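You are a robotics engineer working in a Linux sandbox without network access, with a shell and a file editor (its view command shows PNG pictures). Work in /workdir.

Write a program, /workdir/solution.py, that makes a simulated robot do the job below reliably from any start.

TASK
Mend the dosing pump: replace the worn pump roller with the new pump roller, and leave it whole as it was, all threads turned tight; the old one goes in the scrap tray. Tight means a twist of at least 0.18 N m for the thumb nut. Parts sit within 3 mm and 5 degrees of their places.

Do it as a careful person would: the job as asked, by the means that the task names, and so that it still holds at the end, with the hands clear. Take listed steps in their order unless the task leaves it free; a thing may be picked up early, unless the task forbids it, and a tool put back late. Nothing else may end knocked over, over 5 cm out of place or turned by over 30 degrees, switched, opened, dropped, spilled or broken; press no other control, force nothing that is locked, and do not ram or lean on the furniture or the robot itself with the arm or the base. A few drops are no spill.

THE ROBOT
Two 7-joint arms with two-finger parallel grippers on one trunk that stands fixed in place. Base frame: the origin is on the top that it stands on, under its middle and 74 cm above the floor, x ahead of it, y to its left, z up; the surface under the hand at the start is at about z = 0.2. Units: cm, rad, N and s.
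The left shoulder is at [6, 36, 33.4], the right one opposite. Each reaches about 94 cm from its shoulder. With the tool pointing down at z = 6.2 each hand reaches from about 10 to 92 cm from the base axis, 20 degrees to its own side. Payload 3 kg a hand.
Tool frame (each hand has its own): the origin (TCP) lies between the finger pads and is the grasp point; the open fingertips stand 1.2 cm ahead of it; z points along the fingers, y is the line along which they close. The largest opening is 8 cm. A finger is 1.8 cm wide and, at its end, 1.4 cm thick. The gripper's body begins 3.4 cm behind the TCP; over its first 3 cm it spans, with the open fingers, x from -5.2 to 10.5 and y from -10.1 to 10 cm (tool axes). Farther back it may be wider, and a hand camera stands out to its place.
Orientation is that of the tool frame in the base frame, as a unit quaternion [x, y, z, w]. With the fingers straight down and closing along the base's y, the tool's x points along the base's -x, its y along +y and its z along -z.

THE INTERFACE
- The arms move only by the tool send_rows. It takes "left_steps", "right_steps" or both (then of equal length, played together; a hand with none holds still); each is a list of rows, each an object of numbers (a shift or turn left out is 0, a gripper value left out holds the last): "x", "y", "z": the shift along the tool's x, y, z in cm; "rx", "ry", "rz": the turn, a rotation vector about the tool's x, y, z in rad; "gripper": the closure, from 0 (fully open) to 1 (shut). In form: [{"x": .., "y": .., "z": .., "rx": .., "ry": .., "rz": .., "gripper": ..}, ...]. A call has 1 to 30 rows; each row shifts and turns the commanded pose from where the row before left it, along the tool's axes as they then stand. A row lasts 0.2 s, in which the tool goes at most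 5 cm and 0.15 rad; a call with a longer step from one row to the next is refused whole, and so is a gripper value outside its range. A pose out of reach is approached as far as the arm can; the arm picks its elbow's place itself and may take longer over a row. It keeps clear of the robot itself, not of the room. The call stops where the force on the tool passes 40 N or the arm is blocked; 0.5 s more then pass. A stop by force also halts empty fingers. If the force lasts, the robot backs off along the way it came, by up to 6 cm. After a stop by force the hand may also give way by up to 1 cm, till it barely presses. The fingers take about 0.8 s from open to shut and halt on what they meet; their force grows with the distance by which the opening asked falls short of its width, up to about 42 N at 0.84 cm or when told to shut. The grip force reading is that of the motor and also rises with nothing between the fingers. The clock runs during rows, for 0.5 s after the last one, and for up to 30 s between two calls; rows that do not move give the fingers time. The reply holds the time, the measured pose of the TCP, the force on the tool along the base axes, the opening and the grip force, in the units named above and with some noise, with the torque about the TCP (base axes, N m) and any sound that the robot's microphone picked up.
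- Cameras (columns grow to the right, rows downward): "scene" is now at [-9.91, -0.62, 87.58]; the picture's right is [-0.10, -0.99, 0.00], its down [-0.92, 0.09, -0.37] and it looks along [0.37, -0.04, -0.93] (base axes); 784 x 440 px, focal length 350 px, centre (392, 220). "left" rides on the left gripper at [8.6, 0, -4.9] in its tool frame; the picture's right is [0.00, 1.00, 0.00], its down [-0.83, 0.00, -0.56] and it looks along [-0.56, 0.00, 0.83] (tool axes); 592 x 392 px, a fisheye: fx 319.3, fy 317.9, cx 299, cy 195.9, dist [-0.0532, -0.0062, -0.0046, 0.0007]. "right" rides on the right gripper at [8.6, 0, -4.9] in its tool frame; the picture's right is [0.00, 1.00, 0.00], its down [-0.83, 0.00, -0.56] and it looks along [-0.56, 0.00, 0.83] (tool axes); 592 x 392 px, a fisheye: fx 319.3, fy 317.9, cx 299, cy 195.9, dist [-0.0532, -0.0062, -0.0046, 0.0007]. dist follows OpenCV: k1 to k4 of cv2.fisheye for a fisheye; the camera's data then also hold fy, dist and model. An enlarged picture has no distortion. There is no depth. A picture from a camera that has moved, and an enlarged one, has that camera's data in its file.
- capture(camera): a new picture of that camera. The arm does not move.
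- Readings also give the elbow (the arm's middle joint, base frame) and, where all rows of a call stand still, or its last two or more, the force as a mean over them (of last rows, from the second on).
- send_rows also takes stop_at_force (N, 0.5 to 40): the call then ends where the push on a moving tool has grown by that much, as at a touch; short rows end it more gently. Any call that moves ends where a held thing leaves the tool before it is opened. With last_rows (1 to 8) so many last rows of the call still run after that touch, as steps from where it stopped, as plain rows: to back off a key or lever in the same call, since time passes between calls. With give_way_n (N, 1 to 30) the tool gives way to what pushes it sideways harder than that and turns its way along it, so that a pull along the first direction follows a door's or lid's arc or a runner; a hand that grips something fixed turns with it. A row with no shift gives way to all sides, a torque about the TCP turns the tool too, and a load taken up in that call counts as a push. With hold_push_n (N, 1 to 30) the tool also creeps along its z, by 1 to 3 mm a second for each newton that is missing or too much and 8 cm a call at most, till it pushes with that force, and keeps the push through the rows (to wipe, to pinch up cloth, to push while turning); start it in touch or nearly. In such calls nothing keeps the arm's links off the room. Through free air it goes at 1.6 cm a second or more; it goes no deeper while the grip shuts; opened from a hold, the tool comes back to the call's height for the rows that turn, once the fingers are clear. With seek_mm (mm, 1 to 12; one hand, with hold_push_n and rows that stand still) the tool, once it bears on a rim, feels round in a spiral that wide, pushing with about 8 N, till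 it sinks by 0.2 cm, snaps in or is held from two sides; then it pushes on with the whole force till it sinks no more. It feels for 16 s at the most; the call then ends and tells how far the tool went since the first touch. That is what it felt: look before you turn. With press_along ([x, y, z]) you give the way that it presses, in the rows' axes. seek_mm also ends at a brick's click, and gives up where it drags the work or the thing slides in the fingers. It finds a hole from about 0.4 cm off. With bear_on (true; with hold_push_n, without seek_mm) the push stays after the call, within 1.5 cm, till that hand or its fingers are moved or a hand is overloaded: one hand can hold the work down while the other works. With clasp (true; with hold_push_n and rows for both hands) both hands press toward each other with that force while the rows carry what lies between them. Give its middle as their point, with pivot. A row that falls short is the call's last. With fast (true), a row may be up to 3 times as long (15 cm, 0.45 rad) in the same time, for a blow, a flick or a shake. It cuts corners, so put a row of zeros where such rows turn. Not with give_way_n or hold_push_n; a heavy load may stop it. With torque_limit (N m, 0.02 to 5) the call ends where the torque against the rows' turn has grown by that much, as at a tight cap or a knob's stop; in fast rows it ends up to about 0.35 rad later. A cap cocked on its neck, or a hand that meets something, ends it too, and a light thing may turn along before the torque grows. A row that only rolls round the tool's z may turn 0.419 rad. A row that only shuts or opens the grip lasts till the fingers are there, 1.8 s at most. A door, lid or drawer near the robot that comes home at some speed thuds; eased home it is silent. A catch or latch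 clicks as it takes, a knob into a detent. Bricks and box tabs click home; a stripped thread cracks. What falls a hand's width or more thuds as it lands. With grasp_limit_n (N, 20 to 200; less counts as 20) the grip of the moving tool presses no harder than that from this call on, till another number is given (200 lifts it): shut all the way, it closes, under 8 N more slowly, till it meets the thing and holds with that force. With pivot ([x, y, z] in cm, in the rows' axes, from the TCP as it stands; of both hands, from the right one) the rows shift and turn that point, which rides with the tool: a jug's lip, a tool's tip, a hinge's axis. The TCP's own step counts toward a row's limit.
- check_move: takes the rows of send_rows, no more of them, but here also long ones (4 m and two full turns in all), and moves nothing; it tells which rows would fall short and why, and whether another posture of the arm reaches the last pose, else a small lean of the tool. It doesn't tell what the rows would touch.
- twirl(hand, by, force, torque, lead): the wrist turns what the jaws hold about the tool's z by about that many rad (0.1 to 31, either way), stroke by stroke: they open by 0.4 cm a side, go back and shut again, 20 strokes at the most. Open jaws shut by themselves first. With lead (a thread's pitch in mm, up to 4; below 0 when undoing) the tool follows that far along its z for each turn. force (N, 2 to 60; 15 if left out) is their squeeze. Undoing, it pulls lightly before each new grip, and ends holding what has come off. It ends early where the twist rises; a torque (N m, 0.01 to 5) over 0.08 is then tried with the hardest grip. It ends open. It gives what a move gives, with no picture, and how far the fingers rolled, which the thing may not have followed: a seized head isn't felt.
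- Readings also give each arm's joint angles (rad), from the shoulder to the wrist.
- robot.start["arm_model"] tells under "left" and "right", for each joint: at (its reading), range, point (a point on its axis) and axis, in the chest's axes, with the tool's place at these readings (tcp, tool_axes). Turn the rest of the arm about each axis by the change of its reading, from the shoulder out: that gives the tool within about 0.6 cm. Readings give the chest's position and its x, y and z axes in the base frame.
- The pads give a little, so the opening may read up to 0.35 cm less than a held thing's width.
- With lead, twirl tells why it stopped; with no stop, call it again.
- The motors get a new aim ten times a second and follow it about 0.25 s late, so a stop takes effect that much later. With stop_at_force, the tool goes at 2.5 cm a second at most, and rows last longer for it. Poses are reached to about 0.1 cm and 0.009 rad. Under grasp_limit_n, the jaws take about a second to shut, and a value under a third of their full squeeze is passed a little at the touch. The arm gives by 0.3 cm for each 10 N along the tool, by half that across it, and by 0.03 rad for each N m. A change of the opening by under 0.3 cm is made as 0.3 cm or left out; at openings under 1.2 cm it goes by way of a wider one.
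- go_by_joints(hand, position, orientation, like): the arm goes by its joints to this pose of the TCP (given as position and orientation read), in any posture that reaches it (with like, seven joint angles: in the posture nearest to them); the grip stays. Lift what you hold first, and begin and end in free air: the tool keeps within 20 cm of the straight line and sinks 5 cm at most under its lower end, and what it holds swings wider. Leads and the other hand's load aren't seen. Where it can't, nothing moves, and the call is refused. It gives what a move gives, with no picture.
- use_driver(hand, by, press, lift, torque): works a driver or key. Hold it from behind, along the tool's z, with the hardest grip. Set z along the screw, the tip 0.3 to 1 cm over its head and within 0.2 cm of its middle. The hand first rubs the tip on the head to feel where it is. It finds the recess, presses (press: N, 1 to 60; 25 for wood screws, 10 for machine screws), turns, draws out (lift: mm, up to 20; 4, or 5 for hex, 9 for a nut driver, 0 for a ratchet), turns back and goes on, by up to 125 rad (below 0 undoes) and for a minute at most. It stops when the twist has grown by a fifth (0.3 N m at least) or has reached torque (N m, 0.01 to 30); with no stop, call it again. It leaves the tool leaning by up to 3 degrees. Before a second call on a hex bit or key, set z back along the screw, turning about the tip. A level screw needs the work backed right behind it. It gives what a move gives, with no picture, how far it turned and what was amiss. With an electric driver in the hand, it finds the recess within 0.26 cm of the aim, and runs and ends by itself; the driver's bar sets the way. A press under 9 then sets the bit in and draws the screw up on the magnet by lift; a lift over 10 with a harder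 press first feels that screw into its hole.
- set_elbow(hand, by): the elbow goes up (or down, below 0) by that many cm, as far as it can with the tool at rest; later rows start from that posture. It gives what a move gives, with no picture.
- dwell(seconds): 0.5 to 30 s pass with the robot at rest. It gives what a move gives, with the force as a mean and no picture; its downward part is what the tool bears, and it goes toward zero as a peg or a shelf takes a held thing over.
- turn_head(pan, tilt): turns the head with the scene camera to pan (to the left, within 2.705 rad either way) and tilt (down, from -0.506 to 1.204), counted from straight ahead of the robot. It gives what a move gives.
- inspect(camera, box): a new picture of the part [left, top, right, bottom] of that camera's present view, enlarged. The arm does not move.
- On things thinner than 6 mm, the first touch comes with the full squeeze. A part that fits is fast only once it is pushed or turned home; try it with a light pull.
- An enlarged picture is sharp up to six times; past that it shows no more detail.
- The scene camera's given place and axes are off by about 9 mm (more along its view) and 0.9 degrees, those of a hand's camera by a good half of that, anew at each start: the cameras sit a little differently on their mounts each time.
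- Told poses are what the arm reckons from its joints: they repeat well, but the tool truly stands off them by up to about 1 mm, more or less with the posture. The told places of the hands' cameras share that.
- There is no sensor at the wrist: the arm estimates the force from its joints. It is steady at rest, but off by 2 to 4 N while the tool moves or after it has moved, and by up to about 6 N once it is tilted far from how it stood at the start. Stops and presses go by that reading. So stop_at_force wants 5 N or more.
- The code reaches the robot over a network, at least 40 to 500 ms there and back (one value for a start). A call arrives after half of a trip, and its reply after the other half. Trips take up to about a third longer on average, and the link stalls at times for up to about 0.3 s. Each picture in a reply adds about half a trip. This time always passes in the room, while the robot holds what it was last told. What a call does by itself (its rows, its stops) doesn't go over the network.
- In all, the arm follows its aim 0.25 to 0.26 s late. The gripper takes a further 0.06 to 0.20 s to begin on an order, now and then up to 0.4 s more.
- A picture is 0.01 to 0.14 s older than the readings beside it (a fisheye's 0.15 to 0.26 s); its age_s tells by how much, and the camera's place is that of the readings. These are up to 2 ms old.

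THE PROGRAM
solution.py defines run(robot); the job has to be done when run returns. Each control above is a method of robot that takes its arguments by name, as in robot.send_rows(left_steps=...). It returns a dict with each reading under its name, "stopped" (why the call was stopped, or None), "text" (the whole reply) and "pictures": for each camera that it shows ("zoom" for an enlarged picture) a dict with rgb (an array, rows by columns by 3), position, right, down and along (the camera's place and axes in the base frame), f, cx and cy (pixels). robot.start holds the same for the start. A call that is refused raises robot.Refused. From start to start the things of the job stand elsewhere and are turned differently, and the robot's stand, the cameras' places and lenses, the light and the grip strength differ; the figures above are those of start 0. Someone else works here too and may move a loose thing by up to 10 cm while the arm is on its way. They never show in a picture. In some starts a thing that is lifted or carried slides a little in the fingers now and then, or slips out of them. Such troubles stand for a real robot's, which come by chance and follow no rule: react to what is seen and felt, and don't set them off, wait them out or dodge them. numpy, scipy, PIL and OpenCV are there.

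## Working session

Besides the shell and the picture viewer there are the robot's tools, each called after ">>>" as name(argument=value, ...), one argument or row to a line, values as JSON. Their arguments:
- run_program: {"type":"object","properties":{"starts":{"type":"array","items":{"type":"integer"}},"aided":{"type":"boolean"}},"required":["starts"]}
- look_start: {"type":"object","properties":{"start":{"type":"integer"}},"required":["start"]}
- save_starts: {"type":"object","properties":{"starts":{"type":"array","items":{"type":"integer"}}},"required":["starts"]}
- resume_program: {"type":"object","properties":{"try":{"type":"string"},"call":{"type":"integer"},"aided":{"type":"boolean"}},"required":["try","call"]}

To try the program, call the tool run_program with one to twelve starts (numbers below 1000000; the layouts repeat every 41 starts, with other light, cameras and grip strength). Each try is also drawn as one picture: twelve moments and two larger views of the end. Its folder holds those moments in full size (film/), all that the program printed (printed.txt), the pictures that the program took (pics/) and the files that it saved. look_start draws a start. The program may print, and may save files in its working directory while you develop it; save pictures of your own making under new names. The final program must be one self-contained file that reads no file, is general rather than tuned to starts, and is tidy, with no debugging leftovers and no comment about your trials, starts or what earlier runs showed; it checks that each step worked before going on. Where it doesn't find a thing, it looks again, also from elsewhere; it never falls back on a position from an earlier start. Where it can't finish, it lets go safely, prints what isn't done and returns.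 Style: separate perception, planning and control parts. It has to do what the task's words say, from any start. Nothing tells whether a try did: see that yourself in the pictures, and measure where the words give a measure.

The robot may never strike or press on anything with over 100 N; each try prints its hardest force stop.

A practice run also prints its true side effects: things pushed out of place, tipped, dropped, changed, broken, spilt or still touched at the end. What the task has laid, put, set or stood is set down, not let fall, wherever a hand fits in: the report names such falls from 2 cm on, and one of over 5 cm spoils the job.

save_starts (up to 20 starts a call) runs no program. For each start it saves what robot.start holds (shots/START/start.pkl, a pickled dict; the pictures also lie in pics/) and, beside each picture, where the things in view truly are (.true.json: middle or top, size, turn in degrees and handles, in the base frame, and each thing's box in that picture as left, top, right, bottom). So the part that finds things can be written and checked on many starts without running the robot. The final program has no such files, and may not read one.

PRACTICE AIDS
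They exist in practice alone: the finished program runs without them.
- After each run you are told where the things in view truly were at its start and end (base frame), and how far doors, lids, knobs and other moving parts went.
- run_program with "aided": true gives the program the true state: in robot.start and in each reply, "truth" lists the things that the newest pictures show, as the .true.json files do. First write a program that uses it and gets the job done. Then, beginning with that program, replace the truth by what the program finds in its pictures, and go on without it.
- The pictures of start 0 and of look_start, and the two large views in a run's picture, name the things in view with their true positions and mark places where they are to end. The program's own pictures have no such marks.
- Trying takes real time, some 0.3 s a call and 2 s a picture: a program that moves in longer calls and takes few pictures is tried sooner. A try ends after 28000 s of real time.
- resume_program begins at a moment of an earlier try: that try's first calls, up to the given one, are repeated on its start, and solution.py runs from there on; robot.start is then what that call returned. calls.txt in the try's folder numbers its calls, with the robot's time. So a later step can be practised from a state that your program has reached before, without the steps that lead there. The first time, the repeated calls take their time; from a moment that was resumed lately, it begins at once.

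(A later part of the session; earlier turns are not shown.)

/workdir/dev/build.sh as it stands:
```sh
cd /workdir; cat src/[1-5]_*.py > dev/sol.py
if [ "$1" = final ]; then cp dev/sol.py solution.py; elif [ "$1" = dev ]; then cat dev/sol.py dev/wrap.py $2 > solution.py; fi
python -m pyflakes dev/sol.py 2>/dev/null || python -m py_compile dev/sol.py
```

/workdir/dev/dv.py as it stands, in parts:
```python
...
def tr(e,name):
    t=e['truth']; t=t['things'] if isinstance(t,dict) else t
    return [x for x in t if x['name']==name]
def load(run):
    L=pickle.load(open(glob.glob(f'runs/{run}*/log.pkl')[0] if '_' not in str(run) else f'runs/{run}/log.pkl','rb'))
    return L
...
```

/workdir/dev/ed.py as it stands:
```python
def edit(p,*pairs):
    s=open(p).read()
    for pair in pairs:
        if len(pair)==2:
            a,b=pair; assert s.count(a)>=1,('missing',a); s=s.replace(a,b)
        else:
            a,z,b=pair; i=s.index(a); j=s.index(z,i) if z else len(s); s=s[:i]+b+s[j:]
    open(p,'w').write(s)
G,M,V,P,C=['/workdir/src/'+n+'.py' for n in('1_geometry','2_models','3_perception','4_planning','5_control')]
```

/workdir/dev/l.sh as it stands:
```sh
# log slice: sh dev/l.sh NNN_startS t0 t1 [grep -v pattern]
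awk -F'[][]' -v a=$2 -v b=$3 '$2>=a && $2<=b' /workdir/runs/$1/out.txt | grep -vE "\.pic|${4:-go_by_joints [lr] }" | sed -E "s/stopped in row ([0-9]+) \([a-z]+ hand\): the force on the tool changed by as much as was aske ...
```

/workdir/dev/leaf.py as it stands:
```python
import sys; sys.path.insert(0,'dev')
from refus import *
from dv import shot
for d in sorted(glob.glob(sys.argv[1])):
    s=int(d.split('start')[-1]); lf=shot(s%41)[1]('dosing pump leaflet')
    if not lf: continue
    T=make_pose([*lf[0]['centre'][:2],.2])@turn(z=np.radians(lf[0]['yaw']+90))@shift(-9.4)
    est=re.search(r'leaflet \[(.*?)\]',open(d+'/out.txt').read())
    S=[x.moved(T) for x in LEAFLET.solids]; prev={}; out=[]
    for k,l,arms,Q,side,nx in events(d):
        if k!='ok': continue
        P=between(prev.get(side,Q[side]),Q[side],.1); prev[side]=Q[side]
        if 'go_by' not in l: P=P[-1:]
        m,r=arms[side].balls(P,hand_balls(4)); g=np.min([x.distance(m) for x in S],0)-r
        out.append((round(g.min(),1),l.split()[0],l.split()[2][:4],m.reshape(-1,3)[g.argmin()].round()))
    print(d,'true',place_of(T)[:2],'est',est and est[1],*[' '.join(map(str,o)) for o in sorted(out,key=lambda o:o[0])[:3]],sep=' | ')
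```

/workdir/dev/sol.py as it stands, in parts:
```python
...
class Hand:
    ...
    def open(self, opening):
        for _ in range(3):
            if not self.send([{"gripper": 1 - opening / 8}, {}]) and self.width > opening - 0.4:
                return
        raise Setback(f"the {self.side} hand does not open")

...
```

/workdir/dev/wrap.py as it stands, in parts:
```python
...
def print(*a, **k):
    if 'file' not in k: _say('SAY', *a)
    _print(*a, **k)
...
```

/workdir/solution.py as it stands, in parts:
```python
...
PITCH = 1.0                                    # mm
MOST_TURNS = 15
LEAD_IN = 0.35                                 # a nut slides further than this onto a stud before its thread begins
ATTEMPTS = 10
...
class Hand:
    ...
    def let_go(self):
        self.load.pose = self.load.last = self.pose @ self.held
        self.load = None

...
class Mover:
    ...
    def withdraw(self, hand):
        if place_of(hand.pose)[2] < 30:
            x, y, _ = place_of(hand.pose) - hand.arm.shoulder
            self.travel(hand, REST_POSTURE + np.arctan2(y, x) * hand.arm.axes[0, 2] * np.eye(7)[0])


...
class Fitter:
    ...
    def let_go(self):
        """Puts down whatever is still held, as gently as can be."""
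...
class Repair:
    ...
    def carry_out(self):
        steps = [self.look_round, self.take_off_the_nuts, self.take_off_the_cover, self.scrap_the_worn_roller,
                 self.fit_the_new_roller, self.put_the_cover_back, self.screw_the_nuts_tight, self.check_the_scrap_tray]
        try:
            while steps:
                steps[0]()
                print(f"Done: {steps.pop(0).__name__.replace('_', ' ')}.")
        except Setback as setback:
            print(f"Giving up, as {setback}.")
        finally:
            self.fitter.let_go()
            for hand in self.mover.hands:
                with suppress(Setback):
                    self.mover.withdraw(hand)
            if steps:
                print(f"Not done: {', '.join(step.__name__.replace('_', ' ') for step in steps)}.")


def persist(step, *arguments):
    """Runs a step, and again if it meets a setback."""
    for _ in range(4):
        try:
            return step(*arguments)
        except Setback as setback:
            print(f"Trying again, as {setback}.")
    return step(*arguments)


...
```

>>> run_program(
  starts=[9,10,19,20,7,8,15,16,18,21,25],
  aided=true,
)

```text
start 9: the program ran to its end; ended at 1321 s after 626 calls; force stops 0; side effects: none; picture: runs/018_start9/film.png
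truly, at the start (base frame, cm): pump roller middle [40.8, 23.2, 1.3], turned 138.0 degrees; pump roller middle [32.1, 8.6, 6.9], turned -90.0 degrees; pump roller middle [32.1, 12.4, 6.9], turned -90.0 degrees; pump cover middle [31.0, 10.5, 8.6], turned -90.0 degrees; thumb nut middle [31.0, 16.5, 9.1], turned -90.0 degrees; thumb nut middle [31.0, 4.5, 9.1], turned -90.0 degrees; worn pump roller middle [28.8, 10.5, 6.9], turned -90.0 degrees; doser scrap top [31.4, -11.9, 0.6], turned -74.0 degrees; dosing pump leaflet middle [55.2, 16.2, 13.5], turned -91.0 degrees; coffee cup middle [86.2, -3.9, 17.3], turned -20.0 degrees; saucer middle [84.0, -17.0, 14.9], turned -90.0 degrees; flushing cap middle [41.7, -23.0, 1.0], turned -90.0 degrees; onion end middle [85.0, 14.2, 15.9], turned -70.0 degrees; scrap tray middle [31.4, -11.9, 1.3], turned -74.0 degrees; drive jet middle [41.7, -28.5, 1.1], turned -90.0 degrees; wash arm middle [48.5, -31.2, 1.5], turned -90.0 degrees
truly, at the end (base frame, cm): pump roller middle [28.8, 10.5, 6.9], turned 165.0 degrees; pump roller middle [32.1, 8.6, 6.9], turned -90.0 degrees; pump roller middle [32.1, 12.4, 6.9], turned -90.0 degrees; pump cover middle [31.0, 10.6, 8.6], turned -90.0 degrees; thumb nut middle [31.0, 16.5, 9.1], turned 43.0 degrees; thumb nut middle [31.0, 4.5, 9.1], turned -10.0 degrees; worn pump roller middle [31.4, -12.0, 1.7], turned -159.0 degrees; doser scrap top [31.4, -11.9, 0.6], turned -74.0 degrees; dosing pump leaflet middle [55.2, 16.2, 13.5], turned -91.0 degrees; scrap tray middle [31.4, -11.9, 1.3], turned -74.0 degrees; flushing cap middle [41.7, -23.0, 1.0], turned -90.0 degrees
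Done: look round.
Done: take off the nuts.
Done: take off the cover.
Done: scrap the worn roller.
Done: fit the new roller.
Done: put the cover back.
Trying again, as the first thumb nut has slipped out of the fingers.
Done: screw the nuts tight.
Done: check the scrap tray.

start 10: the program ran to its end; ended at 1390 s after 642 calls; force stops 0; side effects: none; picture: runs/018_start10/film.png
truly, at the start (base frame, cm): pump roller middle [35.4, 4.8, 1.3], turned -159.0 degrees; pump roller middle [27.1, 8.6, 6.9], turned -90.0 degrees; pump roller middle [27.1, 12.4, 6.9], turned -90.0 degrees; pump cover middle [26.0, 10.5, 8.6], turned -90.0 degrees; thumb nut middle [26.0, 16.5, 9.1], turned -90.0 degrees; thumb nut middle [26.0, 4.5, 9.1], turned -90.0 degrees; worn pump roller middle [23.8, 10.5, 6.9], turned -90.0 degrees; doser scrap top [22.1, -8.4, 0.6], turned -149.0 degrees; coffee cup middle [81.2, -3.9, 17.3], turned -20.0 degrees; saucer middle [79.0, -17.0, 14.9], turned -90.0 degrees; onion end middle [80.0, 14.1, 15.9], turned -70.0 degrees; dosing pump leaflet middle [52.6, 11.8, 13.5], turned -98.0 degrees; carrot end middle [85.9, 13.2, 15.8], turned -79.0 degrees; dinner plate middle [83.5, 16.5, 15.2], turned -50.0 degrees; cabbage stalk middle [83.0, 19.0, 16.0], turned -90.0 degrees; cutlery cup middle [78.0, -32.5, 20.3], turned -90.0 degrees
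truly, at the end (base frame, cm): pump roller middle [23.8, 10.5, 6.9], turned -137.0 degrees; pump roller middle [27.1, 8.6, 6.9], turned -90.0 degrees; pump roller middle [27.1, 12.4, 6.9], turned -90.0 degrees; pump cover middle [26.1, 10.5, 8.6], turned -90.0 degrees; thumb nut middle [26.0, 16.5, 9.1], turned -12.0 degrees; thumb nut middle [26.0, 4.5, 9.1], turned -103.0 degrees; worn pump roller middle [22.3, -8.2, 1.7], turned -37.0 degrees; doser scrap top [22.1, -8.4, 0.6], turned -149.0 degrees; dosing pump leaflet middle [52.6, 11.8, 13.5], turned -98.0 degrees; scrap tray middle [22.1, -8.4, 1.3], turned -149.0 degrees
Done: look round.
Done: take off the nuts.
Done: take off the cover.
Done: scrap the worn roller.
Done: fit the new roller.
Trying again, as the cover is no longer where it was.
Trying again, as the cover has slipped out of the fingers.
Done: put the cover back.
Done: screw the nuts tight.
Done: check the scrap tray.

start 19: the program ran to its end; ended at 1236 s after 606 calls; force stops 0; side effects: none; picture: runs/018_start19/film.png
truly, at the start (base frame, cm): pump roller middle [34.6, 30.3, 1.3], turned 122.0 degrees; pump roller middle [27.1, 8.6, 6.9], turned -90.0 degrees; pump roller middle [27.1, 12.4, 6.9], turned -90.0 degrees; pump cover middle [26.0, 10.5, 8.6], turned -90.0 degrees; thumb nut middle [26.0, 16.5, 9.1], turned -90.0 degrees; thumb nut middle [26.0, 4.5, 9.1], turned -90.0 degrees; worn pump roller middle [23.8, 10.5, 6.9], turned -90.0 degrees; doser scrap top [22.6, -6.8, 0.6], turned -61.0 degrees; dosing pump leaflet middle [52.6, 7.7, 13.5], turned -89.0 degrees; onion end middle [80.0, 14.1, 15.9], turned -70.0 degrees; coffee cup middle [81.2, -3.9, 17.3], turned -20.0 degrees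; dinner plate middle [83.5, 16.5, 15.2], turned -50.0 degrees; cabbage stalk middle [83.0, 19.0, 16.0], turned -90.0 degrees; carrot end middle [85.9, 13.2, 15.8], turned -79.0 degrees; saucer middle [79.0, -17.0, 14.9], turned -90.0 degrees; soup bowl middle [95.5, -6.5, 17.2], turned -90.0 degrees
truly, at the end (base frame, cm): pump roller middle [23.9, 10.5, 6.9], turned 153.0 degrees; pump roller middle [27.1, 8.6, 6.9], turned -90.0 degrees; pump roller middle [27.1, 12.4, 6.9], turned -90.0 degrees; pump cover middle [25.9, 10.5, 8.6], turned -90.0 degrees; thumb nut middle [26.0, 16.5, 9.1], turned 55.0 degrees; thumb nut middle [26.0, 4.5, 9.1], turned -84.0 degrees; worn pump roller middle [22.3, -6.8, 1.7], turned 48.0 degrees; doser scrap top [22.6, -6.8, 0.6], turned -61.0 degrees; dosing pump leaflet middle [52.6, 7.7, 13.5], turned -89.0 degrees; scrap tray middle [22.6, -6.8, 1.3], turned -61.0 degrees
Done: look round.
Done: take off the nuts.
Done: take off the cover.
Done: scrap the worn roller.
Done: fit the new roller.
Done: put the cover back.
Done: screw the nuts tight.
Done: check the scrap tray.

start 20: the program ran to its end; ended at 1420 s after 608 calls; force stops 0; side effects: none; picture: runs/018_start20/film.png
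truly, at the start (base frame, cm): pump roller middle [42.0, 29.1, 1.3], turned -75.0 degrees; pump roller middle [27.1, 8.6, 6.9], turned -90.0 degrees; pump roller middle [27.1, 12.4, 6.9], turned -90.0 degrees; pump cover middle [26.0, 10.5, 8.6], turned -90.0 degrees; thumb nut middle [26.0, 16.5, 9.1], turned -90.0 degrees; thumb nut middle [26.0, 4.5, 9.1], turned -90.0 degrees; worn pump roller middle [23.8, 10.5, 6.9], turned -90.0 degrees; doser scrap top [14.9, -2.5, 0.5], turned -59.0 degrees; coffee cup middle [81.2, -3.9, 17.3], turned -20.0 degrees; dosing pump leaflet middle [55.3, 15.6, 13.5], turned -92.0 degrees; onion end middle [80.0, 14.1, 15.9], turned -70.0 degrees; saucer middle [79.0, -17.0, 14.9], turned -90.0 degrees; carrot end middle [85.9, 13.2, 15.8], turned -79.0 degrees; dinner plate middle [83.5, 16.5, 15.2], turned -50.0 degrees; cabbage stalk middle [83.0, 19.0, 16.0], turned -90.0 degrees; cutlery cup middle [78.0, -32.5, 20.3], turned -90.0 degrees
truly, at the end (base frame, cm): pump roller middle [23.8, 10.5, 6.9], turned -49.0 degrees; pump roller middle [27.1, 8.6, 6.9], turned -90.0 degrees; pump roller middle [27.1, 12.4, 6.9], turned -90.0 degrees; pump cover middle [26.1, 10.5, 8.6], turned -90.0 degrees; thumb nut middle [26.0, 16.5, 9.1], turned 132.0 degrees; thumb nut middle [26.0, 4.5, 9.1], turned 75.0 degrees; worn pump roller middle [15.8, 0.3, 1.7], turned 84.0 degrees; doser scrap top [14.9, -2.5, 0.5], turned -59.0 degrees; scrap tray middle [14.9, -2.5, 1.2], turned -59.0 degrees
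Done: look round.
Done: take off the nuts.
Done: take off the cover.
Done: scrap the worn roller.
Done: fit the new roller.
Done: put the cover back.
Done: screw the nuts tight.
Done: check the scrap tray.

start 7: the program ran to its end; ended at 1587 s after 630 calls; force stops 0; side effects: none; picture: runs/018_start7/film.png
truly, at the start (base frame, cm): pump roller middle [30.1, -1.3, 1.3], turned 75.0 degrees; pump roller middle [27.1, 8.6, 6.9], turned -90.0 degrees; pump roller middle [27.1, 12.4, 6.9], turned -90.0 degrees; pump cover middle [26.0, 10.5, 8.6], turned -90.0 degrees; thumb nut middle [26.0, 16.5, 9.1], turned -90.0 degrees; thumb nut middle [26.0, 4.5, 9.1], turned -90.0 degrees; worn pump roller middle [23.8, 10.5, 6.9], turned -90.0 degrees; doser scrap top [20.0, -9.1, 0.6], turned -28.0 degrees; coffee cup middle [81.2, -3.9, 17.3], turned -20.0 degrees; dosing pump leaflet middle [52.5, 10.4, 13.5], turned -86.0 degrees; saucer middle [79.0, -17.0, 14.9], turned -90.0 degrees; cutlery cup middle [78.0, -32.5, 20.3], turned -90.0 degrees; onion end middle [80.0, 14.2, 15.9], turned -70.0 degrees; cabbage stalk middle [83.0, 19.0, 16.0], turned -90.0 degrees; dinner plate middle [83.5, 16.5, 15.2], turned -50.0 degrees; wine glass middle [91.0, -29.7, 23.0], turned -90.0 degrees
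truly, at the end (base frame, cm): pump roller middle [23.9, 10.5, 6.9], turned 114.0 degrees; pump roller middle [27.1, 8.6, 6.9], turned -90.0 degrees; pump roller middle [27.1, 12.4, 6.9], turned -90.0 degrees; pump cover middle [25.9, 10.5, 8.6], turned -90.0 degrees; thumb nut middle [26.0, 16.5, 9.1], turned -3.0 degrees; thumb nut middle [26.0, 4.5, 9.1], turned 81.0 degrees; worn pump roller middle [19.8, -9.1, 1.7], turned -82.0 degrees; doser scrap top [20.0, -9.1, 0.6], turned -28.0 degrees; dosing pump leaflet middle [52.5, 10.4, 13.5], turned -86.0 degrees; scrap tray middle [20.0, -9.1, 1.3], turned -28.0 degrees
Done: look round.
Done: take off the nuts.
Done: take off the cover.
Done: scrap the worn roller.
Trying again, as the new roller is no longer where it was.
Done: fit the new roller.
Done: put the cover back.
Done: screw the nuts tight.
Done: check the scrap tray.

start 8: the program ran to its end; ended at 1337 s after 608 calls; force stops 0; side effects: none; picture: runs/018_start8/film.png
truly, at the start (base frame, cm): pump roller middle [12.2, 19.7, 1.1], turned -85.0 degrees; pump roller middle [27.1, 8.6, 6.9], turned -90.0 degrees; pump roller middle [27.1, 12.4, 6.9], turned -90.0 degrees; pump cover middle [26.0, 10.5, 8.6], turned -90.0 degrees; thumb nut middle [26.0, 16.5, 9.1], turned -90.0 degrees; thumb nut middle [26.0, 4.5, 9.1], turned -90.0 degrees; worn pump roller middle [23.8, 10.5, 6.9], turned -90.0 degrees; doser scrap top [21.3, -5.9, 0.6], turned -119.0 degrees; dosing pump leaflet middle [51.3, 14.1, 13.5], turned -97.0 degrees; coffee cup middle [81.2, -3.9, 17.3], turned -20.0 degrees; onion end middle [80.0, 14.1, 15.9], turned -70.0 degrees; saucer middle [79.0, -17.0, 14.9], turned -90.0 degrees; dinner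 plate middle [83.5, 16.5, 15.2], turned -50.0 degrees; cabbage stalk middle [83.0, 19.0, 16.0], turned -90.0 degrees; carrot end middle [85.9, 13.2, 15.8], turned -79.0 degrees
truly, at the end (base frame, cm): pump roller middle [23.8, 10.5, 6.9], turned -110.0 degrees; pump roller middle [27.1, 8.6, 6.9], turned -90.0 degrees; pump roller middle [27.1, 12.4, 6.9], turned -90.0 degrees; pump cover middle [26.0, 10.5, 8.6], turned -90.0 degrees; thumb nut middle [26.0, 16.5, 9.1], turned -11.0 degrees; thumb nut middle [26.0, 4.5, 9.1], turned 81.0 degrees; worn pump roller middle [21.2, -5.7, 1.7], turned -75.0 degrees; doser scrap top [21.3, -5.9, 0.6], turned -119.0 degrees; dosing pump leaflet middle [51.3, 14.1, 13.5], turned -97.0 degrees; scrap tray middle [21.3, -5.9, 1.3], turned -119.0 degrees
Done: look round.
Done: take off the nuts.
Trying again, as the cover has slipped out of the fingers.
Done: take off the cover.
Done: scrap the worn roller.
Done: fit the new roller.
Done: put the cover back.
Done: screw the nuts tight.
Done: check the scrap tray.

start 15: the program ran to its end; ended at 1320 s after 593 calls; force stops 0; side effects: none; picture: runs/018_start15/film.png
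truly, at the start (base frame, cm): pump roller middle [13.3, 17.1, 1.1], turned -43.0 degrees; pump roller middle [32.1, 18.6, 6.9], turned -90.0 degrees; pump roller middle [32.1, 22.4, 6.9], turned -90.0 degrees; pump cover middle [31.0, 20.5, 8.6], turned -90.0 degrees; thumb nut middle [31.0, 26.5, 9.1], turned -90.0 degrees; thumb nut middle [31.0, 14.5, 9.1], turned -90.0 degrees; worn pump roller middle [28.8, 20.5, 6.9], turned -90.0 degrees; doser scrap top [37.4, 3.3, 0.6], turned -118.0 degrees; coffee cup middle [86.2, 6.1, 17.3], turned -20.0 degrees; dosing pump leaflet middle [59.4, 30.0, 13.5], turned -92.0 degrees; saucer middle [84.0, -7.0, 14.9], turned -90.0 degrees; scrap tray middle [37.4, 3.3, 1.3], turned -118.0 degrees; onion end middle [85.0, 24.1, 15.9], turned -70.0 degrees; flushing cap middle [41.7, -13.0, 1.0], turned -90.0 degrees; cutlery cup middle [83.0, -22.5, 20.3], turned -90.0 degrees; dinner plate middle [88.5, 26.5, 15.2], turned -50.0 degrees
truly, at the end (base frame, cm): pump roller middle [28.8, 20.5, 6.9], turned -67.0 degrees; pump roller middle [32.1, 18.6, 6.9], turned -90.0 degrees; pump roller middle [32.1, 22.4, 6.9], turned -90.0 degrees; pump cover middle [31.0, 20.5, 8.6], turned -90.0 degrees; thumb nut middle [31.0, 26.5, 9.1], turned -3.0 degrees; thumb nut middle [31.0, 14.5, 9.1], turned 56.0 degrees; worn pump roller middle [36.3, 6.0, 1.7], turned -10.0 degrees; doser scrap top [37.4, 3.3, 0.6], turned -118.0 degrees; scrap tray middle [37.4, 3.3, 1.3], turned -118.0 degrees; flushing cap middle [41.7, -13.0, 1.0], turned -90.0 degrees; flushing cap middle [34.2, -15.5, 1.0], turned -90.0 degrees; wash jet middle [26.7, -13.0, 1.1], turned -90.0 degrees
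Done: look round.
Done: take off the nuts.
Done: take off the cover.
Done: scrap the worn roller.
Done: fit the new roller.
Done: put the cover back.
Done: screw the nuts tight.
Done: check the scrap tray.

start 16: the program ran to its end; ended at 1391 s after 600 calls; force stops 0; side effects: none; picture: runs/018_start16/film.png
truly, at the start (base frame, cm): pump roller middle [15.6, 2.2, 1.1], turned 106.0 degrees; pump roller middle [27.1, 8.6, 6.9], turned -90.0 degrees; pump roller middle [27.1, 12.4, 6.9], turned -90.0 degrees; pump cover middle [26.0, 10.5, 8.6], turned -90.0 degrees; thumb nut middle [26.0, 16.5, 9.1], turned -90.0 degrees; thumb nut middle [26.0, 4.5, 9.1], turned -90.0 degrees; worn pump roller middle [23.8, 10.5, 6.9], turned -90.0 degrees; doser scrap top [23.5, -7.8, 0.6], turned -111.0 degrees; coffee cup middle [81.2, -3.9, 17.3], turned -20.0 degrees; saucer middle [79.0, -17.0, 14.9], turned -90.0 degrees; onion end middle [80.0, 14.1, 15.9], turned -70.0 degrees; carrot end middle [85.9, 13.2, 15.8], turned -79.0 degrees; dosing pump leaflet middle [48.4, 11.3, 13.5], turned -72.0 degrees; dinner plate middle [83.5, 16.5, 15.2], turned -50.0 degrees; cabbage stalk middle [83.0, 19.0, 16.0], turned -90.0 degrees; cutlery cup middle [78.0, -32.5, 20.3], turned -90.0 degrees
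truly, at the end (base frame, cm): pump roller middle [23.8, 10.5, 6.9], turned 70.0 degrees; pump roller middle [27.1, 8.6, 6.9], turned -90.0 degrees; pump roller middle [27.1, 12.4, 6.9], turned -90.0 degrees; pump cover middle [25.9, 10.5, 8.6], turned -90.0 degrees; thumb nut middle [26.0, 16.5, 9.1], turned 70.0 degrees; thumb nut middle [26.0, 4.5, 9.1], turned -66.0 degrees; worn pump roller middle [23.5, -7.5, 1.7], turned -74.0 degrees; doser scrap top [23.5, -7.8, 0.6], turned -111.0 degrees; dosing pump leaflet middle [48.4, 11.3, 13.5], turned -72.0 degrees; scrap tray middle [23.5, -7.8, 1.3], turned -111.0 degrees
Done: look round.
Done: take off the nuts.
Done: take off the cover.
Done: scrap the worn roller.
Done: fit the new roller.
Done: put the cover back.
Done: screw the nuts tight.
Done: check the scrap tray.

start 18: the program ran to its end; ended at 1263 s after 592 calls; force stops 0; side effects: none; picture: runs/018_start18/film.png
truly, at the start (base frame, cm): pump roller middle [14.2, 12.3, 1.1], turned 94.0 degrees; pump roller middle [27.1, 8.6, 6.9], turned -90.0 degrees; pump roller middle [27.1, 12.4, 6.9], turned -90.0 degrees; pump cover middle [26.0, 10.5, 8.6], turned -90.0 degrees; thumb nut middle [26.0, 16.5, 9.1], turned -90.0 degrees; thumb nut middle [26.0, 4.5, 9.1], turned -90.0 degrees; worn pump roller middle [23.8, 10.5, 6.9], turned -90.0 degrees; doser scrap top [16.5, -2.1, 0.6], turned -63.0 degrees; dosing pump leaflet middle [46.8, 18.5, 13.5], turned -85.0 degrees; coffee cup middle [81.2, -3.9, 17.3], turned -20.0 degrees; onion end middle [80.0, 14.1, 15.9], turned -70.0 degrees; saucer middle [79.0, -17.0, 14.9], turned -90.0 degrees; flushing cap middle [36.7, -23.0, 1.0], turned -90.0 degrees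; dinner plate middle [83.5, 16.5, 15.2], turned -50.0 degrees; cabbage stalk middle [83.0, 19.0, 16.0], turned -90.0 degrees; carrot end middle [85.9, 13.2, 15.8], turned -79.0 degrees
truly, at the end (base frame, cm): pump roller middle [23.8, 10.5, 6.9], turned 91.0 degrees; pump roller middle [27.1, 8.6, 6.9], turned -90.0 degrees; pump roller middle [27.1, 12.4, 6.9], turned -90.0 degrees; pump cover middle [25.9, 10.5, 8.6], turned -90.0 degrees; thumb nut middle [26.0, 16.5, 9.1], turned -82.0 degrees; thumb nut middle [26.0, 4.5, 9.1], turned -72.0 degrees; worn pump roller middle [16.3, -2.0, 1.7], turned 161.0 degrees; doser scrap top [16.5, -2.1, 0.6], turned -63.0 degrees; dosing pump leaflet middle [46.8, 18.5, 13.5], turned -85.0 degrees; scrap tray middle [16.4, -2.1, 1.3], turned -63.0 degrees
Done: look round.
Done: take off the nuts.
Done: take off the cover.
Done: scrap the worn roller.
Done: fit the new roller.
Done: put the cover back.
Done: screw the nuts tight.
Done: check the scrap tray.

start 21: the program ran to its end; ended at 1235 s after 608 calls; force stops 0; side effects: none; picture: runs/018_start21/film.png
truly, at the start (base frame, cm): pump roller middle [18.8, 21.7, 1.3], turned -55.0 degrees; pump roller middle [27.1, 8.6, 6.9], turned -90.0 degrees; pump roller middle [27.1, 12.4, 6.9], turned -90.0 degrees; pump cover middle [26.0, 10.5, 8.6], turned -90.0 degrees; thumb nut middle [26.0, 16.5, 9.1], turned -90.0 degrees; thumb nut middle [26.0, 4.5, 9.1], turned -90.0 degrees; worn pump roller middle [23.8, 10.5, 6.9], turned -90.0 degrees; doser scrap top [16.6, -6.8, 0.6], turned -91.0 degrees; dosing pump leaflet middle [48.8, 12.6, 13.5], turned -78.0 degrees; coffee cup middle [81.2, -3.9, 17.3], turned -20.0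 degrees; onion end middle [80.0, 14.1, 15.9], turned -70.0 degrees; dinner plate middle [83.5, 16.5, 15.2], turned -50.0 degrees; cabbage stalk middle [83.0, 19.0, 16.0], turned -90.0 degrees; carrot end middle [85.9, 13.2, 15.8], turned -79.0 degrees; saucer middle [79.0, -17.0, 14.9], turned -90.0 degrees; soup bowl middle [95.5, -6.5, 17.2], turned -90.0 degrees
truly, at the end (base frame, cm): pump roller middle [23.8, 10.5, 6.9], turned -76.0 degrees; pump roller middle [27.1, 8.6, 6.9], turned -90.0 degrees; pump roller middle [27.1, 12.4, 6.9], turned -90.0 degrees; pump cover middle [26.0, 10.6, 8.6], turned -90.0 degrees; thumb nut middle [26.0, 16.5, 9.1], turned -33.0 degrees; thumb nut middle [26.0, 4.5, 9.1], turned 105.0 degrees; worn pump roller middle [16.4, -6.8, 1.7], turned -74.0 degrees; doser scrap top [16.6, -6.8, 0.6], turned -91.0 degrees; dosing pump leaflet middle [48.8, 12.6, 13.5], turned -78.0 degrees; scrap tray middle [16.5, -6.8, 1.3], turned -91.0 degrees
Done: look round.
Done: take off the nuts.
Done: take off the cover.
Done: scrap the worn roller.
Done: fit the new roller.
Done: put the cover back.
Done: screw the nuts tight.
Done: check the scrap tray.

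start 25: the program ran to its end; ended at 1283 s after 609 calls; force stops 0; side effects: none; picture: runs/018_start25/film.png
truly, at the start (base frame, cm): pump roller middle [27.8, 21.6, 1.3], turned 34.0 degrees; pump roller middle [32.1, 8.6, 6.9], turned -90.0 degrees; pump roller middle [32.1, 12.4, 6.9], turned -90.0 degrees; pump cover middle [31.0, 10.5, 8.6], turned -90.0 degrees; thumb nut middle [31.0, 16.5, 9.1], turned -90.0 degrees; thumb nut middle [31.0, 4.5, 9.1], turned -90.0 degrees; worn pump roller middle [28.8, 10.5, 6.9], turned -90.0 degrees; doser scrap top [31.0, -10.4, 0.6], turned -93.0 degrees; dosing pump leaflet middle [55.1, 12.5, 13.5], turned -104.0 degrees; coffee cup middle [86.2, -3.9, 17.3], turned -20.0 degrees; flushing cap middle [41.7, -23.0, 1.0], turned -90.0 degrees; scrap tray middle [31.0, -10.4, 1.3], turned -93.0 degrees; saucer middle [84.0, -17.0, 14.9], turned -90.0 degrees; onion end middle [85.0, 14.2, 15.9], turned -70.0 degrees; drive jet middle [41.7, -28.5, 1.1], turned -90.0 degrees; wash arm middle [48.5, -31.2, 1.5], turned -90.0 degrees
truly, at the end (base frame, cm): pump roller middle [28.8, 10.5, 6.9], turned 56.0 degrees; pump roller middle [32.1, 8.6, 6.9], turned -90.0 degrees; pump roller middle [32.1, 12.4, 6.9], turned -90.0 degrees; pump cover middle [31.0, 10.6, 8.6], turned -90.0 degrees; thumb nut middle [31.0, 16.5, 9.1], turned 72.0 degrees; thumb nut middle [31.0, 4.5, 9.1], turned -35.0 degrees; worn pump roller middle [30.9, -10.6, 1.7], turned -177.0 degrees; doser scrap top [31.0, -10.4, 0.6], turned -93.0 degrees; dosing pump leaflet middle [55.1, 12.5, 13.5], turned -104.0 degrees; scrap tray middle [31.0, -10.4, 1.3], turned -93.0 degrees
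Done: look round.
Done: take off the nuts.
Done: take off the cover.
Done: scrap the worn roller.
Trying again, as the new roller is no longer where it was.
Done: fit the new roller.
Done: put the cover back.
Done: screw the nuts tight.
Done: check the scrap tray.
```

```bash
cd /workdir; for s in 15 20; do t=$(grep "Done: scrap" runs/018_start$s/out.txt | sed -E 's/\[([0-9]+).*/\1/'); echo "== $s"; sh dev/l.sh 018_start$s $((t-75)) $t "joint_way|go_by_joints" 200; done; python dev/leaf.py 'runs/018*' | cut -c1-120; cat dev/stat.sh
```

```text
== 15
[660] .268 r 2 [28.83 20.47 15.12] F [ 1.2 -1.5 0.2] Mz 0.07 w 3.25 
[666] .272 r 11 [28.84 20.49 14.99] F [-1.6 -0.8 0.6] Mz 0.03 w 3.25 
[667] examine: worn roller True sc 0.80 [28.79 20.54 6.89] lean 0.0 ERR [-0.01 0.04 -0.01] truetilt 0 (pic 51)
[669] .276 r 1 [28.81 20.51 14.98] F [-1.8 -0.9 1.1] Mz 0.04 w 3.25 
[675] .280 r 11 [28.78 20.56 15.12] F [ 0.2 -0.9 1. ] Mz 0.2 w 3.25 
[676] examine: worn roller True sc 0.78 [28.81 20.53 6.9 ] lean 0.0 ERR [0.01 0.03 0. ] truetilt 0 (pic 53)
[676] plan_pick: worn roller right IntoTray cost 2.6 slant -0 (pic 53)
[678] .283 r 2 [28.8 20.55 15.12] F [ 0.2 -1. 0.9] Mz 0.2 w 3.25 
[682] .285 r 10 [28.8 20.53 11.43] F [ 0.1 -0.8 0.9] Mz 0.06 w 3.25 
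[683] confirm: worn roller [-0.05 0. 0. ] sc 0.80 [28.76 20.53 6.9 ] lean 0.0 ERR [-0.04 0.03 0. ] truetilt 0 (pic 54)
[685] .288 r 4 {saf: 12.0} [28.78 20.59 9.67] F [-0.7 -1.4 1.8] Mz 0.02 w 3.25 
[686] .289 r 3 {saf: 12.0} [28.74 20.52 8.24] F [-0.5 -0.3 1.6] Mz 0.06 w 3.25 
[687] .290 r 2 {'grasp_limit_n': 200} [28.74 20.52 8.25] F [-0.4 -0.3 1.6] Mz 0.07 w 1.83 
[688] check_load: worn roller sc 0.78 held [ 0. -0. 2.42] -0.4 [28.73 20.53 6.93] lean 0.0 ERR [-0.07 0.03 0.03] truetilt 0 (pic 55)
[691] .293 r 7 {saf: 35} [28.76 20.55 11.39] F [ 0. -1.2 -2.7] Mz 0.11 w 1.83 
[692] check_load: worn roller sc 0.84 held [0.01 0.01 2.42] -0.4 [28.74 20.55 10.05] lean 0.0 ERR [-0.06 0.05 0.05] truetilt 0 (pic 56)
[697] .297 r 12 [37.13 3.04 9.35] F [-0.6 -0.8 1.3] Mz 0.1 w 1.83 
[702] .301 r 11 [37.63 3.13 9.5 ] F [-1. -0.3 -0.4] Mz 0.08 w 1.83 
[703] examine: scrap tray True sc 0.79 [37.4 3.17 1.28] lean 0.0 ERR [ 0. -0.13 0.68] truetilt None (pic 58)
[706] .305 r 5 [37.39 3.13 6.27] F [-1. -0.4 0.5] Mz 0.25 w 1.83 
[708] check_load: worn roller sc 0.81 held [0.02 0.01 2.42] -0.4 [37.41 3.13 4.93] lean 0.2 ERR [0.01 0.03 0.03] truetilt 0 (pic 59)
[710] .308 r 4 {saf: 12.0} [37.41 3.13 4.56] F [-1. 0.4 0. ] Mz 0.15 w 1.83 
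[714] .309 r 30 {saf: 6.0} [37.38 3.18 3.06] F [-0.4 0.6 1.9] Mz 0.07 w 1.83 STOP touch17
[715] .310 r 2 [37.38 3.18 3.06] F [-0.5 0.7 1.7] Mz 0.09 w 3.04 
[718] .311 r 7 {saf: 35} [37.39 3.09 6.25] F [ 0.8 0.6 -1.2] Mz -0.01 w 3.04 
[720] .313 r 3 [37.39 3.26 9.86] F [-0.2 -1.7 -0.7] Mz -0.08 w 3.04 
[725] .317 r 11 [37.4 3.21 9.86] F [-0.3 0.7 -0.3] Mz 0.06 w 3.04 
[726] examine: worn roller True sc 0.80 [37.4 3.23 1.73] lean 0.0 ERR [-0. 0.03 0.03] truetilt 0 (pic 61)
[728] .321 r 1 [37.42 3.23 9.32] F [0.1 0.3 1.4] Mz 0.12 w 3.04 
[734] .325 r 11 [37.05 3.44 9.42] F [ 0.8 -1.2 -0.1] Mz 0.03 w 3.04 
[735] examine: scrap tray True sc 0.89 [37.19 3.36 1.13] lean 0.0 ERR [-0.21 0.06 0.53] truetilt None (pic 63)
[735] SAY Done: scrap the worn roller.
== 20
[714] confirm: worn roller [ 0. -0.03 0. ] sc 0.75 [23.84 10.47 6.91] lean 0.0 ERR [ 0.04 -0.03 0.01] truetilt 0 (pic 51)
[717] .286 r 4 {saf: 12.0} [23.79 10.52 9.66] F [-0.9 1.4 1. ] Mz 0.1 w 3.28 
[718] .287 r 1 {saf: 12.0} [23.91 10.45 9.78] F [-1.3 0.9 1.3] Mz 0.11 w 3.28 
[719] .288 r 1 {saf: 12.0} [23.78 10.52 9.68] F [-0.1 0.8 0.8] Mz 0.08 w 3.28 
[720] .289 r 3 {saf: 12.0} [23.84 10.45 8.26] F [-1.4 -0.2 1.2] Mz 0.26 w 3.28 
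[722] .290 r 2 {'grasp_limit_n': 200} [23.85 10.44 8.26] F [-1. 0.6 1.2] Mz 0.19 w 1.86 
[723] check_load: worn roller sc 0.57 held [-0.02 0.01 2.43] 0.1 [23.86 10.46 6.93] lean 0.0 ERR [0.06 0.06 0.03] truetilt 0 (pic 52)
[726] .293 r 7 {saf: 35} [23.86 10.5 11.34] F [1.2 0.7 0.5] Mz 0.02 w 1.86 
[727] check_load: worn roller sc 0.70 held [0.02 0. 2.4 ] 0.1 [23.83 10.49 10.02] lean 0.0 ERR [ 0.03 -0.01 0.02] truetilt 0 (pic 53)
[733] .297 r 19 [14.88 -2.56 9.43] F [-0.2 1.7 1.7] Mz 0.2 w 1.86 
[746] .305 r 12 [14.96 -2.65 6.84] F [-0.3 1.3 1.9] Mz 0.21 w 1.86 
[748] examine: scrap tray True sc 0.84 [14.66 -2.49 1.25] lean 5.0 ERR [-0.24 0.01 0.75] truetilt None (pic 55)
[758] .309 r 2 [14.47 -2.53 6.13] F [0.6 2.3 1.5] Mz 0.04 w 1.86 
[759] check_load: worn roller sc 0.74 held [ 0.04 -0. 2.4 ] 0.1 [14.62 -2.51 4.85] lean 5.2 ERR [ 0.02 -0.01 0.05] truetilt 5 (pic 56)
[761] .312 r 4 {saf: 12.0} [14.49 -2.51 4.44] F [0.8 2.2 2.3] Mz 0.11 w 1.86 
[766] .313 r 30 {saf: 6.0} [14.44 -2.5 3.07] F [0.9 1.2 1.4] Mz 0.02 w 1.86 STOP touch17
[767] .314 r 2 [14.44 -2.5 3.06] F [1.1 1.2 1.5] Mz 0.02 w 3.04 
[769] .315 r 7 {saf: 35} [14.5 -2.57 6.18] F [ 1. 0.6 -0.1] Mz 0.09 w 3.04 
[772] .317 r 4 [14.56 -2.38 9.93] F [ 1.9 1.6 -0.8] Mz 0.05 w 3.04 
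[777] .321 r 9 [16.83 1.01 9.78] F [0.4 1. 1.9] Mz 0.07 w 3.04 
[778] examine: worn roller True sc 0.88 [14.74 -2.48 1.65] lean 0.0 ERR [0.04 0.02 0.05] truetilt 1 (pic 58)
[782] .325 r 9 [14.64 -2.51 9.85] F [1. 2. 1.] Mz -0.01 w 3.04 
[788] .329 r 9 [16.8 1.14 9.38] F [-1. 0.9 2.2] Mz 0.1 w 3.04 
[789] examine: scrap tray True sc 0.88 [14.91 -2.31 1.3 ] lean 0.0 ERR [0.01 0.19 0.8 ] truetilt None (pic 60)
[789] SAY Done: scrap the worn roller.
runs/018_start10 | true | [43.29 13.11] | est | 43.56 13.45  0.2  | 0.2 [764] send [41. -3.  7.] | 0.2 [765] send [41. -
runs/018_start15 | true | [50.01 30.33] | est | 50.14 30.37  0.2  | 8.3 [1301] send [45.  7. 14.] | 8.4 [1297] send [45.
runs/018_start16 | true | [39.46  8.4 ] | est | 39.78  8.3   0.2  | 1.9 [594] send [40.  6.  8.] | 1.9 [596] send [40.  
runs/018_start18 | true | [37.44 17.68] | est | 37.36 17.36  0.2  | 2.3 [564] send [36. 33. 10.] | 2.5 [1044] send [35. 
runs/018_start19 | true | [43.2   7.54] | est | 43.5   7.08  0.2  | 2.3 [822] send [42. 18.  8.] | 2.3 [824] send [42. 1
runs/018_start20 | true | [45.91 15.93] | est | 46.19 15.5   0.2  | 1.7 [815] send [47. 29.  8.] | 1.7 [816] send [47. 2
runs/018_start21 | true | [39.61 10.65] | est | 39.21 10.49  0.2  | 2.6 [657] go_b [48. -8. 17.] | 2.8 [658] go_b [ 49. 
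runs/018_start25 | true | [45.98 14.77] | est | 45.9  14.52  0.2  | 3.0 [685] send [39. -7.  8.] | 3.0 [687] send [39. -
runs/018_start7 | true | [43.12  9.74] | est | 43.48 10.17  0.2  | 3.0 [795] go_b [47. -3. 16.] | 3.1 [797] go_b [48. -4
runs/018_start8 | true | [41.97 15.25] | est | 42.06 15.33  0.2  | 3.1 [647] send [42. -6. 16.] | 3.2 [810] send [42. -8
runs/018_start9 | true | [45.8  16.36] | est | 46.14 16.85  0.2  | 2.2 [721] send [46. 22.  8.] | 2.7 [722] send [45. 23
# score statistics: sh dev/stat.sh 'runs/011*'
cat $1/out.txt | python -c "
import sys,re,collections,numpy as np
D=collections.defaultdict(list)
for l in sys.stdin:
    m=re.search(r'(examine|confirm|check_load): (?:first |second )?([a-z ]+?) (True |\[.*?\] )?sc ([0-9.]+).*ERR \[(.*?)\]',l)
    if m:
        e=np.array(m[5].split(),float)
        if np.hypot(*e[:2])<2: D[m[1],m[2]].append([float(m[4]),np.hypot(*e[:2]),abs(e[2])])
for k in sorted(D):
    a=np.array(D[k]); print(k,len(a),'score',np.percentile(a[:,0],[0,10,50]).round(2),'xy',np.percentile(a[:,1],[50,90,100]).round(2),'z',a[:,2].max().round(2))
"
```

```bash
cd /workdir && cat > dev/t22.py <<'E'
from dv import *
import re
for run in sys.argv[1:]:
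    L=load(run); txt=open(f'runs/{run}/out.txt').read(); tm={int(b):int(a) for a,b in re.findall(r'\[(\d+)\] +\.pic (\d+)',txt)}
    last=None
    for i,e in enumerate(L):
        w=tr(e,'worn pump roller')
        if w and w[0]['centre'][2]<2:
            c=np.array(w[0]['centre'])
            if last is not None and norm(c-last[1])>0.3: print(run,'moved between',tm[last[0]],tm[i],last[1],c,'pics',last[0],i)
            last=(i,c)
E
python dev/t22.py 018_start15 018_start20; sh dev/l.sh 018_start15 1255 1330 "joint_way|xx" 150 | tail -22;  sh dev/l.sh 018_start20 1300 1430 "joint_way|\.[0-9]+ " 150
```

```text
018_start15 moved between 1287 1292 [37.4  3.2  1.7] [36.3  6.   1.7] pics 99 100
018_start20 moved between 1375 1384 [14.7 -2.5  1.6] [15.8  0.3  1.7] pics 97 98
[1256] .560 r 12 [30.96 14.47 10.42] F [-0.1 -0.3 1.4] Mz 0.21 w 3.86 
[1257] .561 r 1 {saf: 12.0} [30.97 14.47 10.51] F [ 0. -0.4 1. ] Mz 0.2 w 3.86 
[1274] .562 twirl r 0 {'by': 3.37, 'force': 25, 'lead': 1.0, 'torque': 0.3} [30.99 14.53 10.41] F [-0.2 -1.1 1.1] Mz 0.13 w 3.97 2.635 STOP the twist 
[1275] .563 r 2 [30.99 14.53 10.4 ] F [-0.1 -1.1 1.1] Mz 0.13 w 3.68 
[1278] .564 r 7 {saf: 35} [30.98 14.52 13.6 ] F [-0.8 -0.7 -0.8] Mz -0.09 w 3.68 
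[1280] .566 r 4 [30.94 14.48 18.62] F [-0.9 -0.4 0.2] Mz 0.11 w 3.68 
[1286] .570 r 11 [31.03 14.53 17.74] F [-0.3 -1.1 2.1] Mz -0.02 w 3.68 
[1287] examine: second thumb nut True sc 0.85 [30.99 14.51 9.08] lean 0.0 ERR [-0.01 0.01 -0.02] truetilt 0 (pic 99)
[1287] SAY Done: screw the nuts tight.
[1291] .574 r 11 [37.4 3.26 9.78] F [-0.1 -0.7 2.2] Mz 0.27 w 3.68 
[1297] .578 r 15 [36.45 6.1 9.34] F [ 0.7 -1.6 1.8] Mz 0.27 w 3.68 
[1299] examine: worn roller True sc 0.67 [36.32 6.06 1.69] lean 0.0 ERR [ 0.02 0.06 -0.01] truetilt 0 (pic 101)
[1301] .582 r 2 [37.3 3.33 9.24] F [-0.4 0.8 1. ] Mz 0.12 w 3.68 
[1306] .586 r 11 [37.29 3.52 9.21] F [-0.1 -0.7 1.9] Mz 0.1 w 3.68 
[1308] examine: scrap tray True sc 0.96 [37.27 3.44 1.08] lean 0.0 ERR [-0.13 0.14 0.48] truetilt None (pic 103)
[1308] SAY Done: check the scrap tray.
[1315] .590 r 28 [37.06 2.94 40.67] F [-1.2 -1. 0.7] Mz 0.11 w 3.68 
[1316] .591 go_by_joints r 0 [35.28 1.99 46.72] F [-1.4 -0.2 -0.7] Mz 0.01 w 3.68 
[1318] .592 go_by_joints r 0 [35.91 1.56 46.15] F [-1.1 -1. 1. ] Mz 0.13 w 3.68 
[1320] .593 go_by_joints r 0 [36.87 2.9 40.74] F [ 1.2 -1.3 2.1] Mz 0.13 w 3.68 
[1365] SAY Done: screw the nuts tight.
[1412] SAY Done: check the scrap tray.
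```

```bash
cd /workdir/dev && cat > e.py <<'E'
from ed import *
edit(C,
('''        except Setback as setback:
            print(f"Giving up, as {setback}.")
        finally:
''','''def persist''','''        except Exception as trouble:           # whatever it is, the hands still have to let go and get clear
            print(f"Giving up, as {trouble}.")
            print(f"Not done: {', '.join(map(title, steps))}.")
        self.fitter.let_go()
        for hand in self.mover.hands:
            with suppress(Setback, Slip):
                self.mover.withdraw(hand)


def title(step):
    return step.__name__.replace("_", " ")


'''),
('''print(f"Done: {steps.pop(0).__name__.replace('_', ' ')}.")''','''print(f"Done: {title(steps.pop(0))}.")'''),
('''MOST_TURNS = 15
''','''MOST_TURNS = 15                                # more than a stud's thread has
'''),
)
E
python e.py && cd .. && sh dev/build.sh final && awk 'length>120' solution.py; tail -48 solution.py; grep -nE "open\(|truth|pickle|start [0-9]|TODO" solution.py | grep -v "hand.open\|self.open\|def open"; wc -l solution.py; OMP_NUM_THREADS=1 python dev/mock.py 9; md5sum solution.py
```

```text
        self.fitter.bring(self.scene.worn_roller, IntoTray(self.scout))

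    def fit_the_new_roller(self):
        self.fitter.bring(self.scene.new_roller, OntoSeat(self.scout, self.pin, NEW_ROLLER.height))

    def put_the_cover_back(self):
        seat = self.scene.pump.pose @ COVER_SEAT
        self.fitter.bring(self.scene.cover, OntoSeat(self.scout, seat, STUD_TOP - COVER_SEAT[2, 3]))

    def screw_the_nuts_tight(self):
        for nut, stud in zip(self.scene.nuts, STUDS):
            self.fitter.bring(nut, OntoStud(self.scout, self.scene.pump.pose @ stud))

    def check_the_scrap_tray(self):
        self.fitter.bring(self.scene.worn_roller, IntoTray(self.scout))

    def carry_out(self):
        steps = [self.look_round, self.take_off_the_nuts, self.take_off_the_cover, self.scrap_the_worn_roller,
                 self.fit_the_new_roller, self.put_the_cover_back, self.screw_the_nuts_tight, self.check_the_scrap_tray]
        try:
            while steps:
                steps[0]()
                print(f"Done: {title(steps.pop(0))}.")
        except Exception as trouble:           # whatever it is, the hands still have to let go and get clear
            print(f"Giving up, as {trouble}.")
            print(f"Not done: {', '.join(map(title, steps))}.")
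        self.fitter.let_go()
        for hand in self.mover.hands:
            with suppress(Setback, Slip):
                self.mover.withdraw(hand)


def title(step):
    return step.__name__.replace("_", " ")


def persist(step, *arguments):
    """Runs a step, and again if it meets a setback."""
    for _ in range(4):
        try:
            return step(*arguments)
        except Setback as setback:
            print(f"Trying again, as {setback}.")
    return step(*arguments)


def run(robot):
    Repair(robot).carry_out()
1789 solution.py
9 right cpu 25 swings 29 
d1e39683443d2c44711d65a91e923d30  solution.py
```

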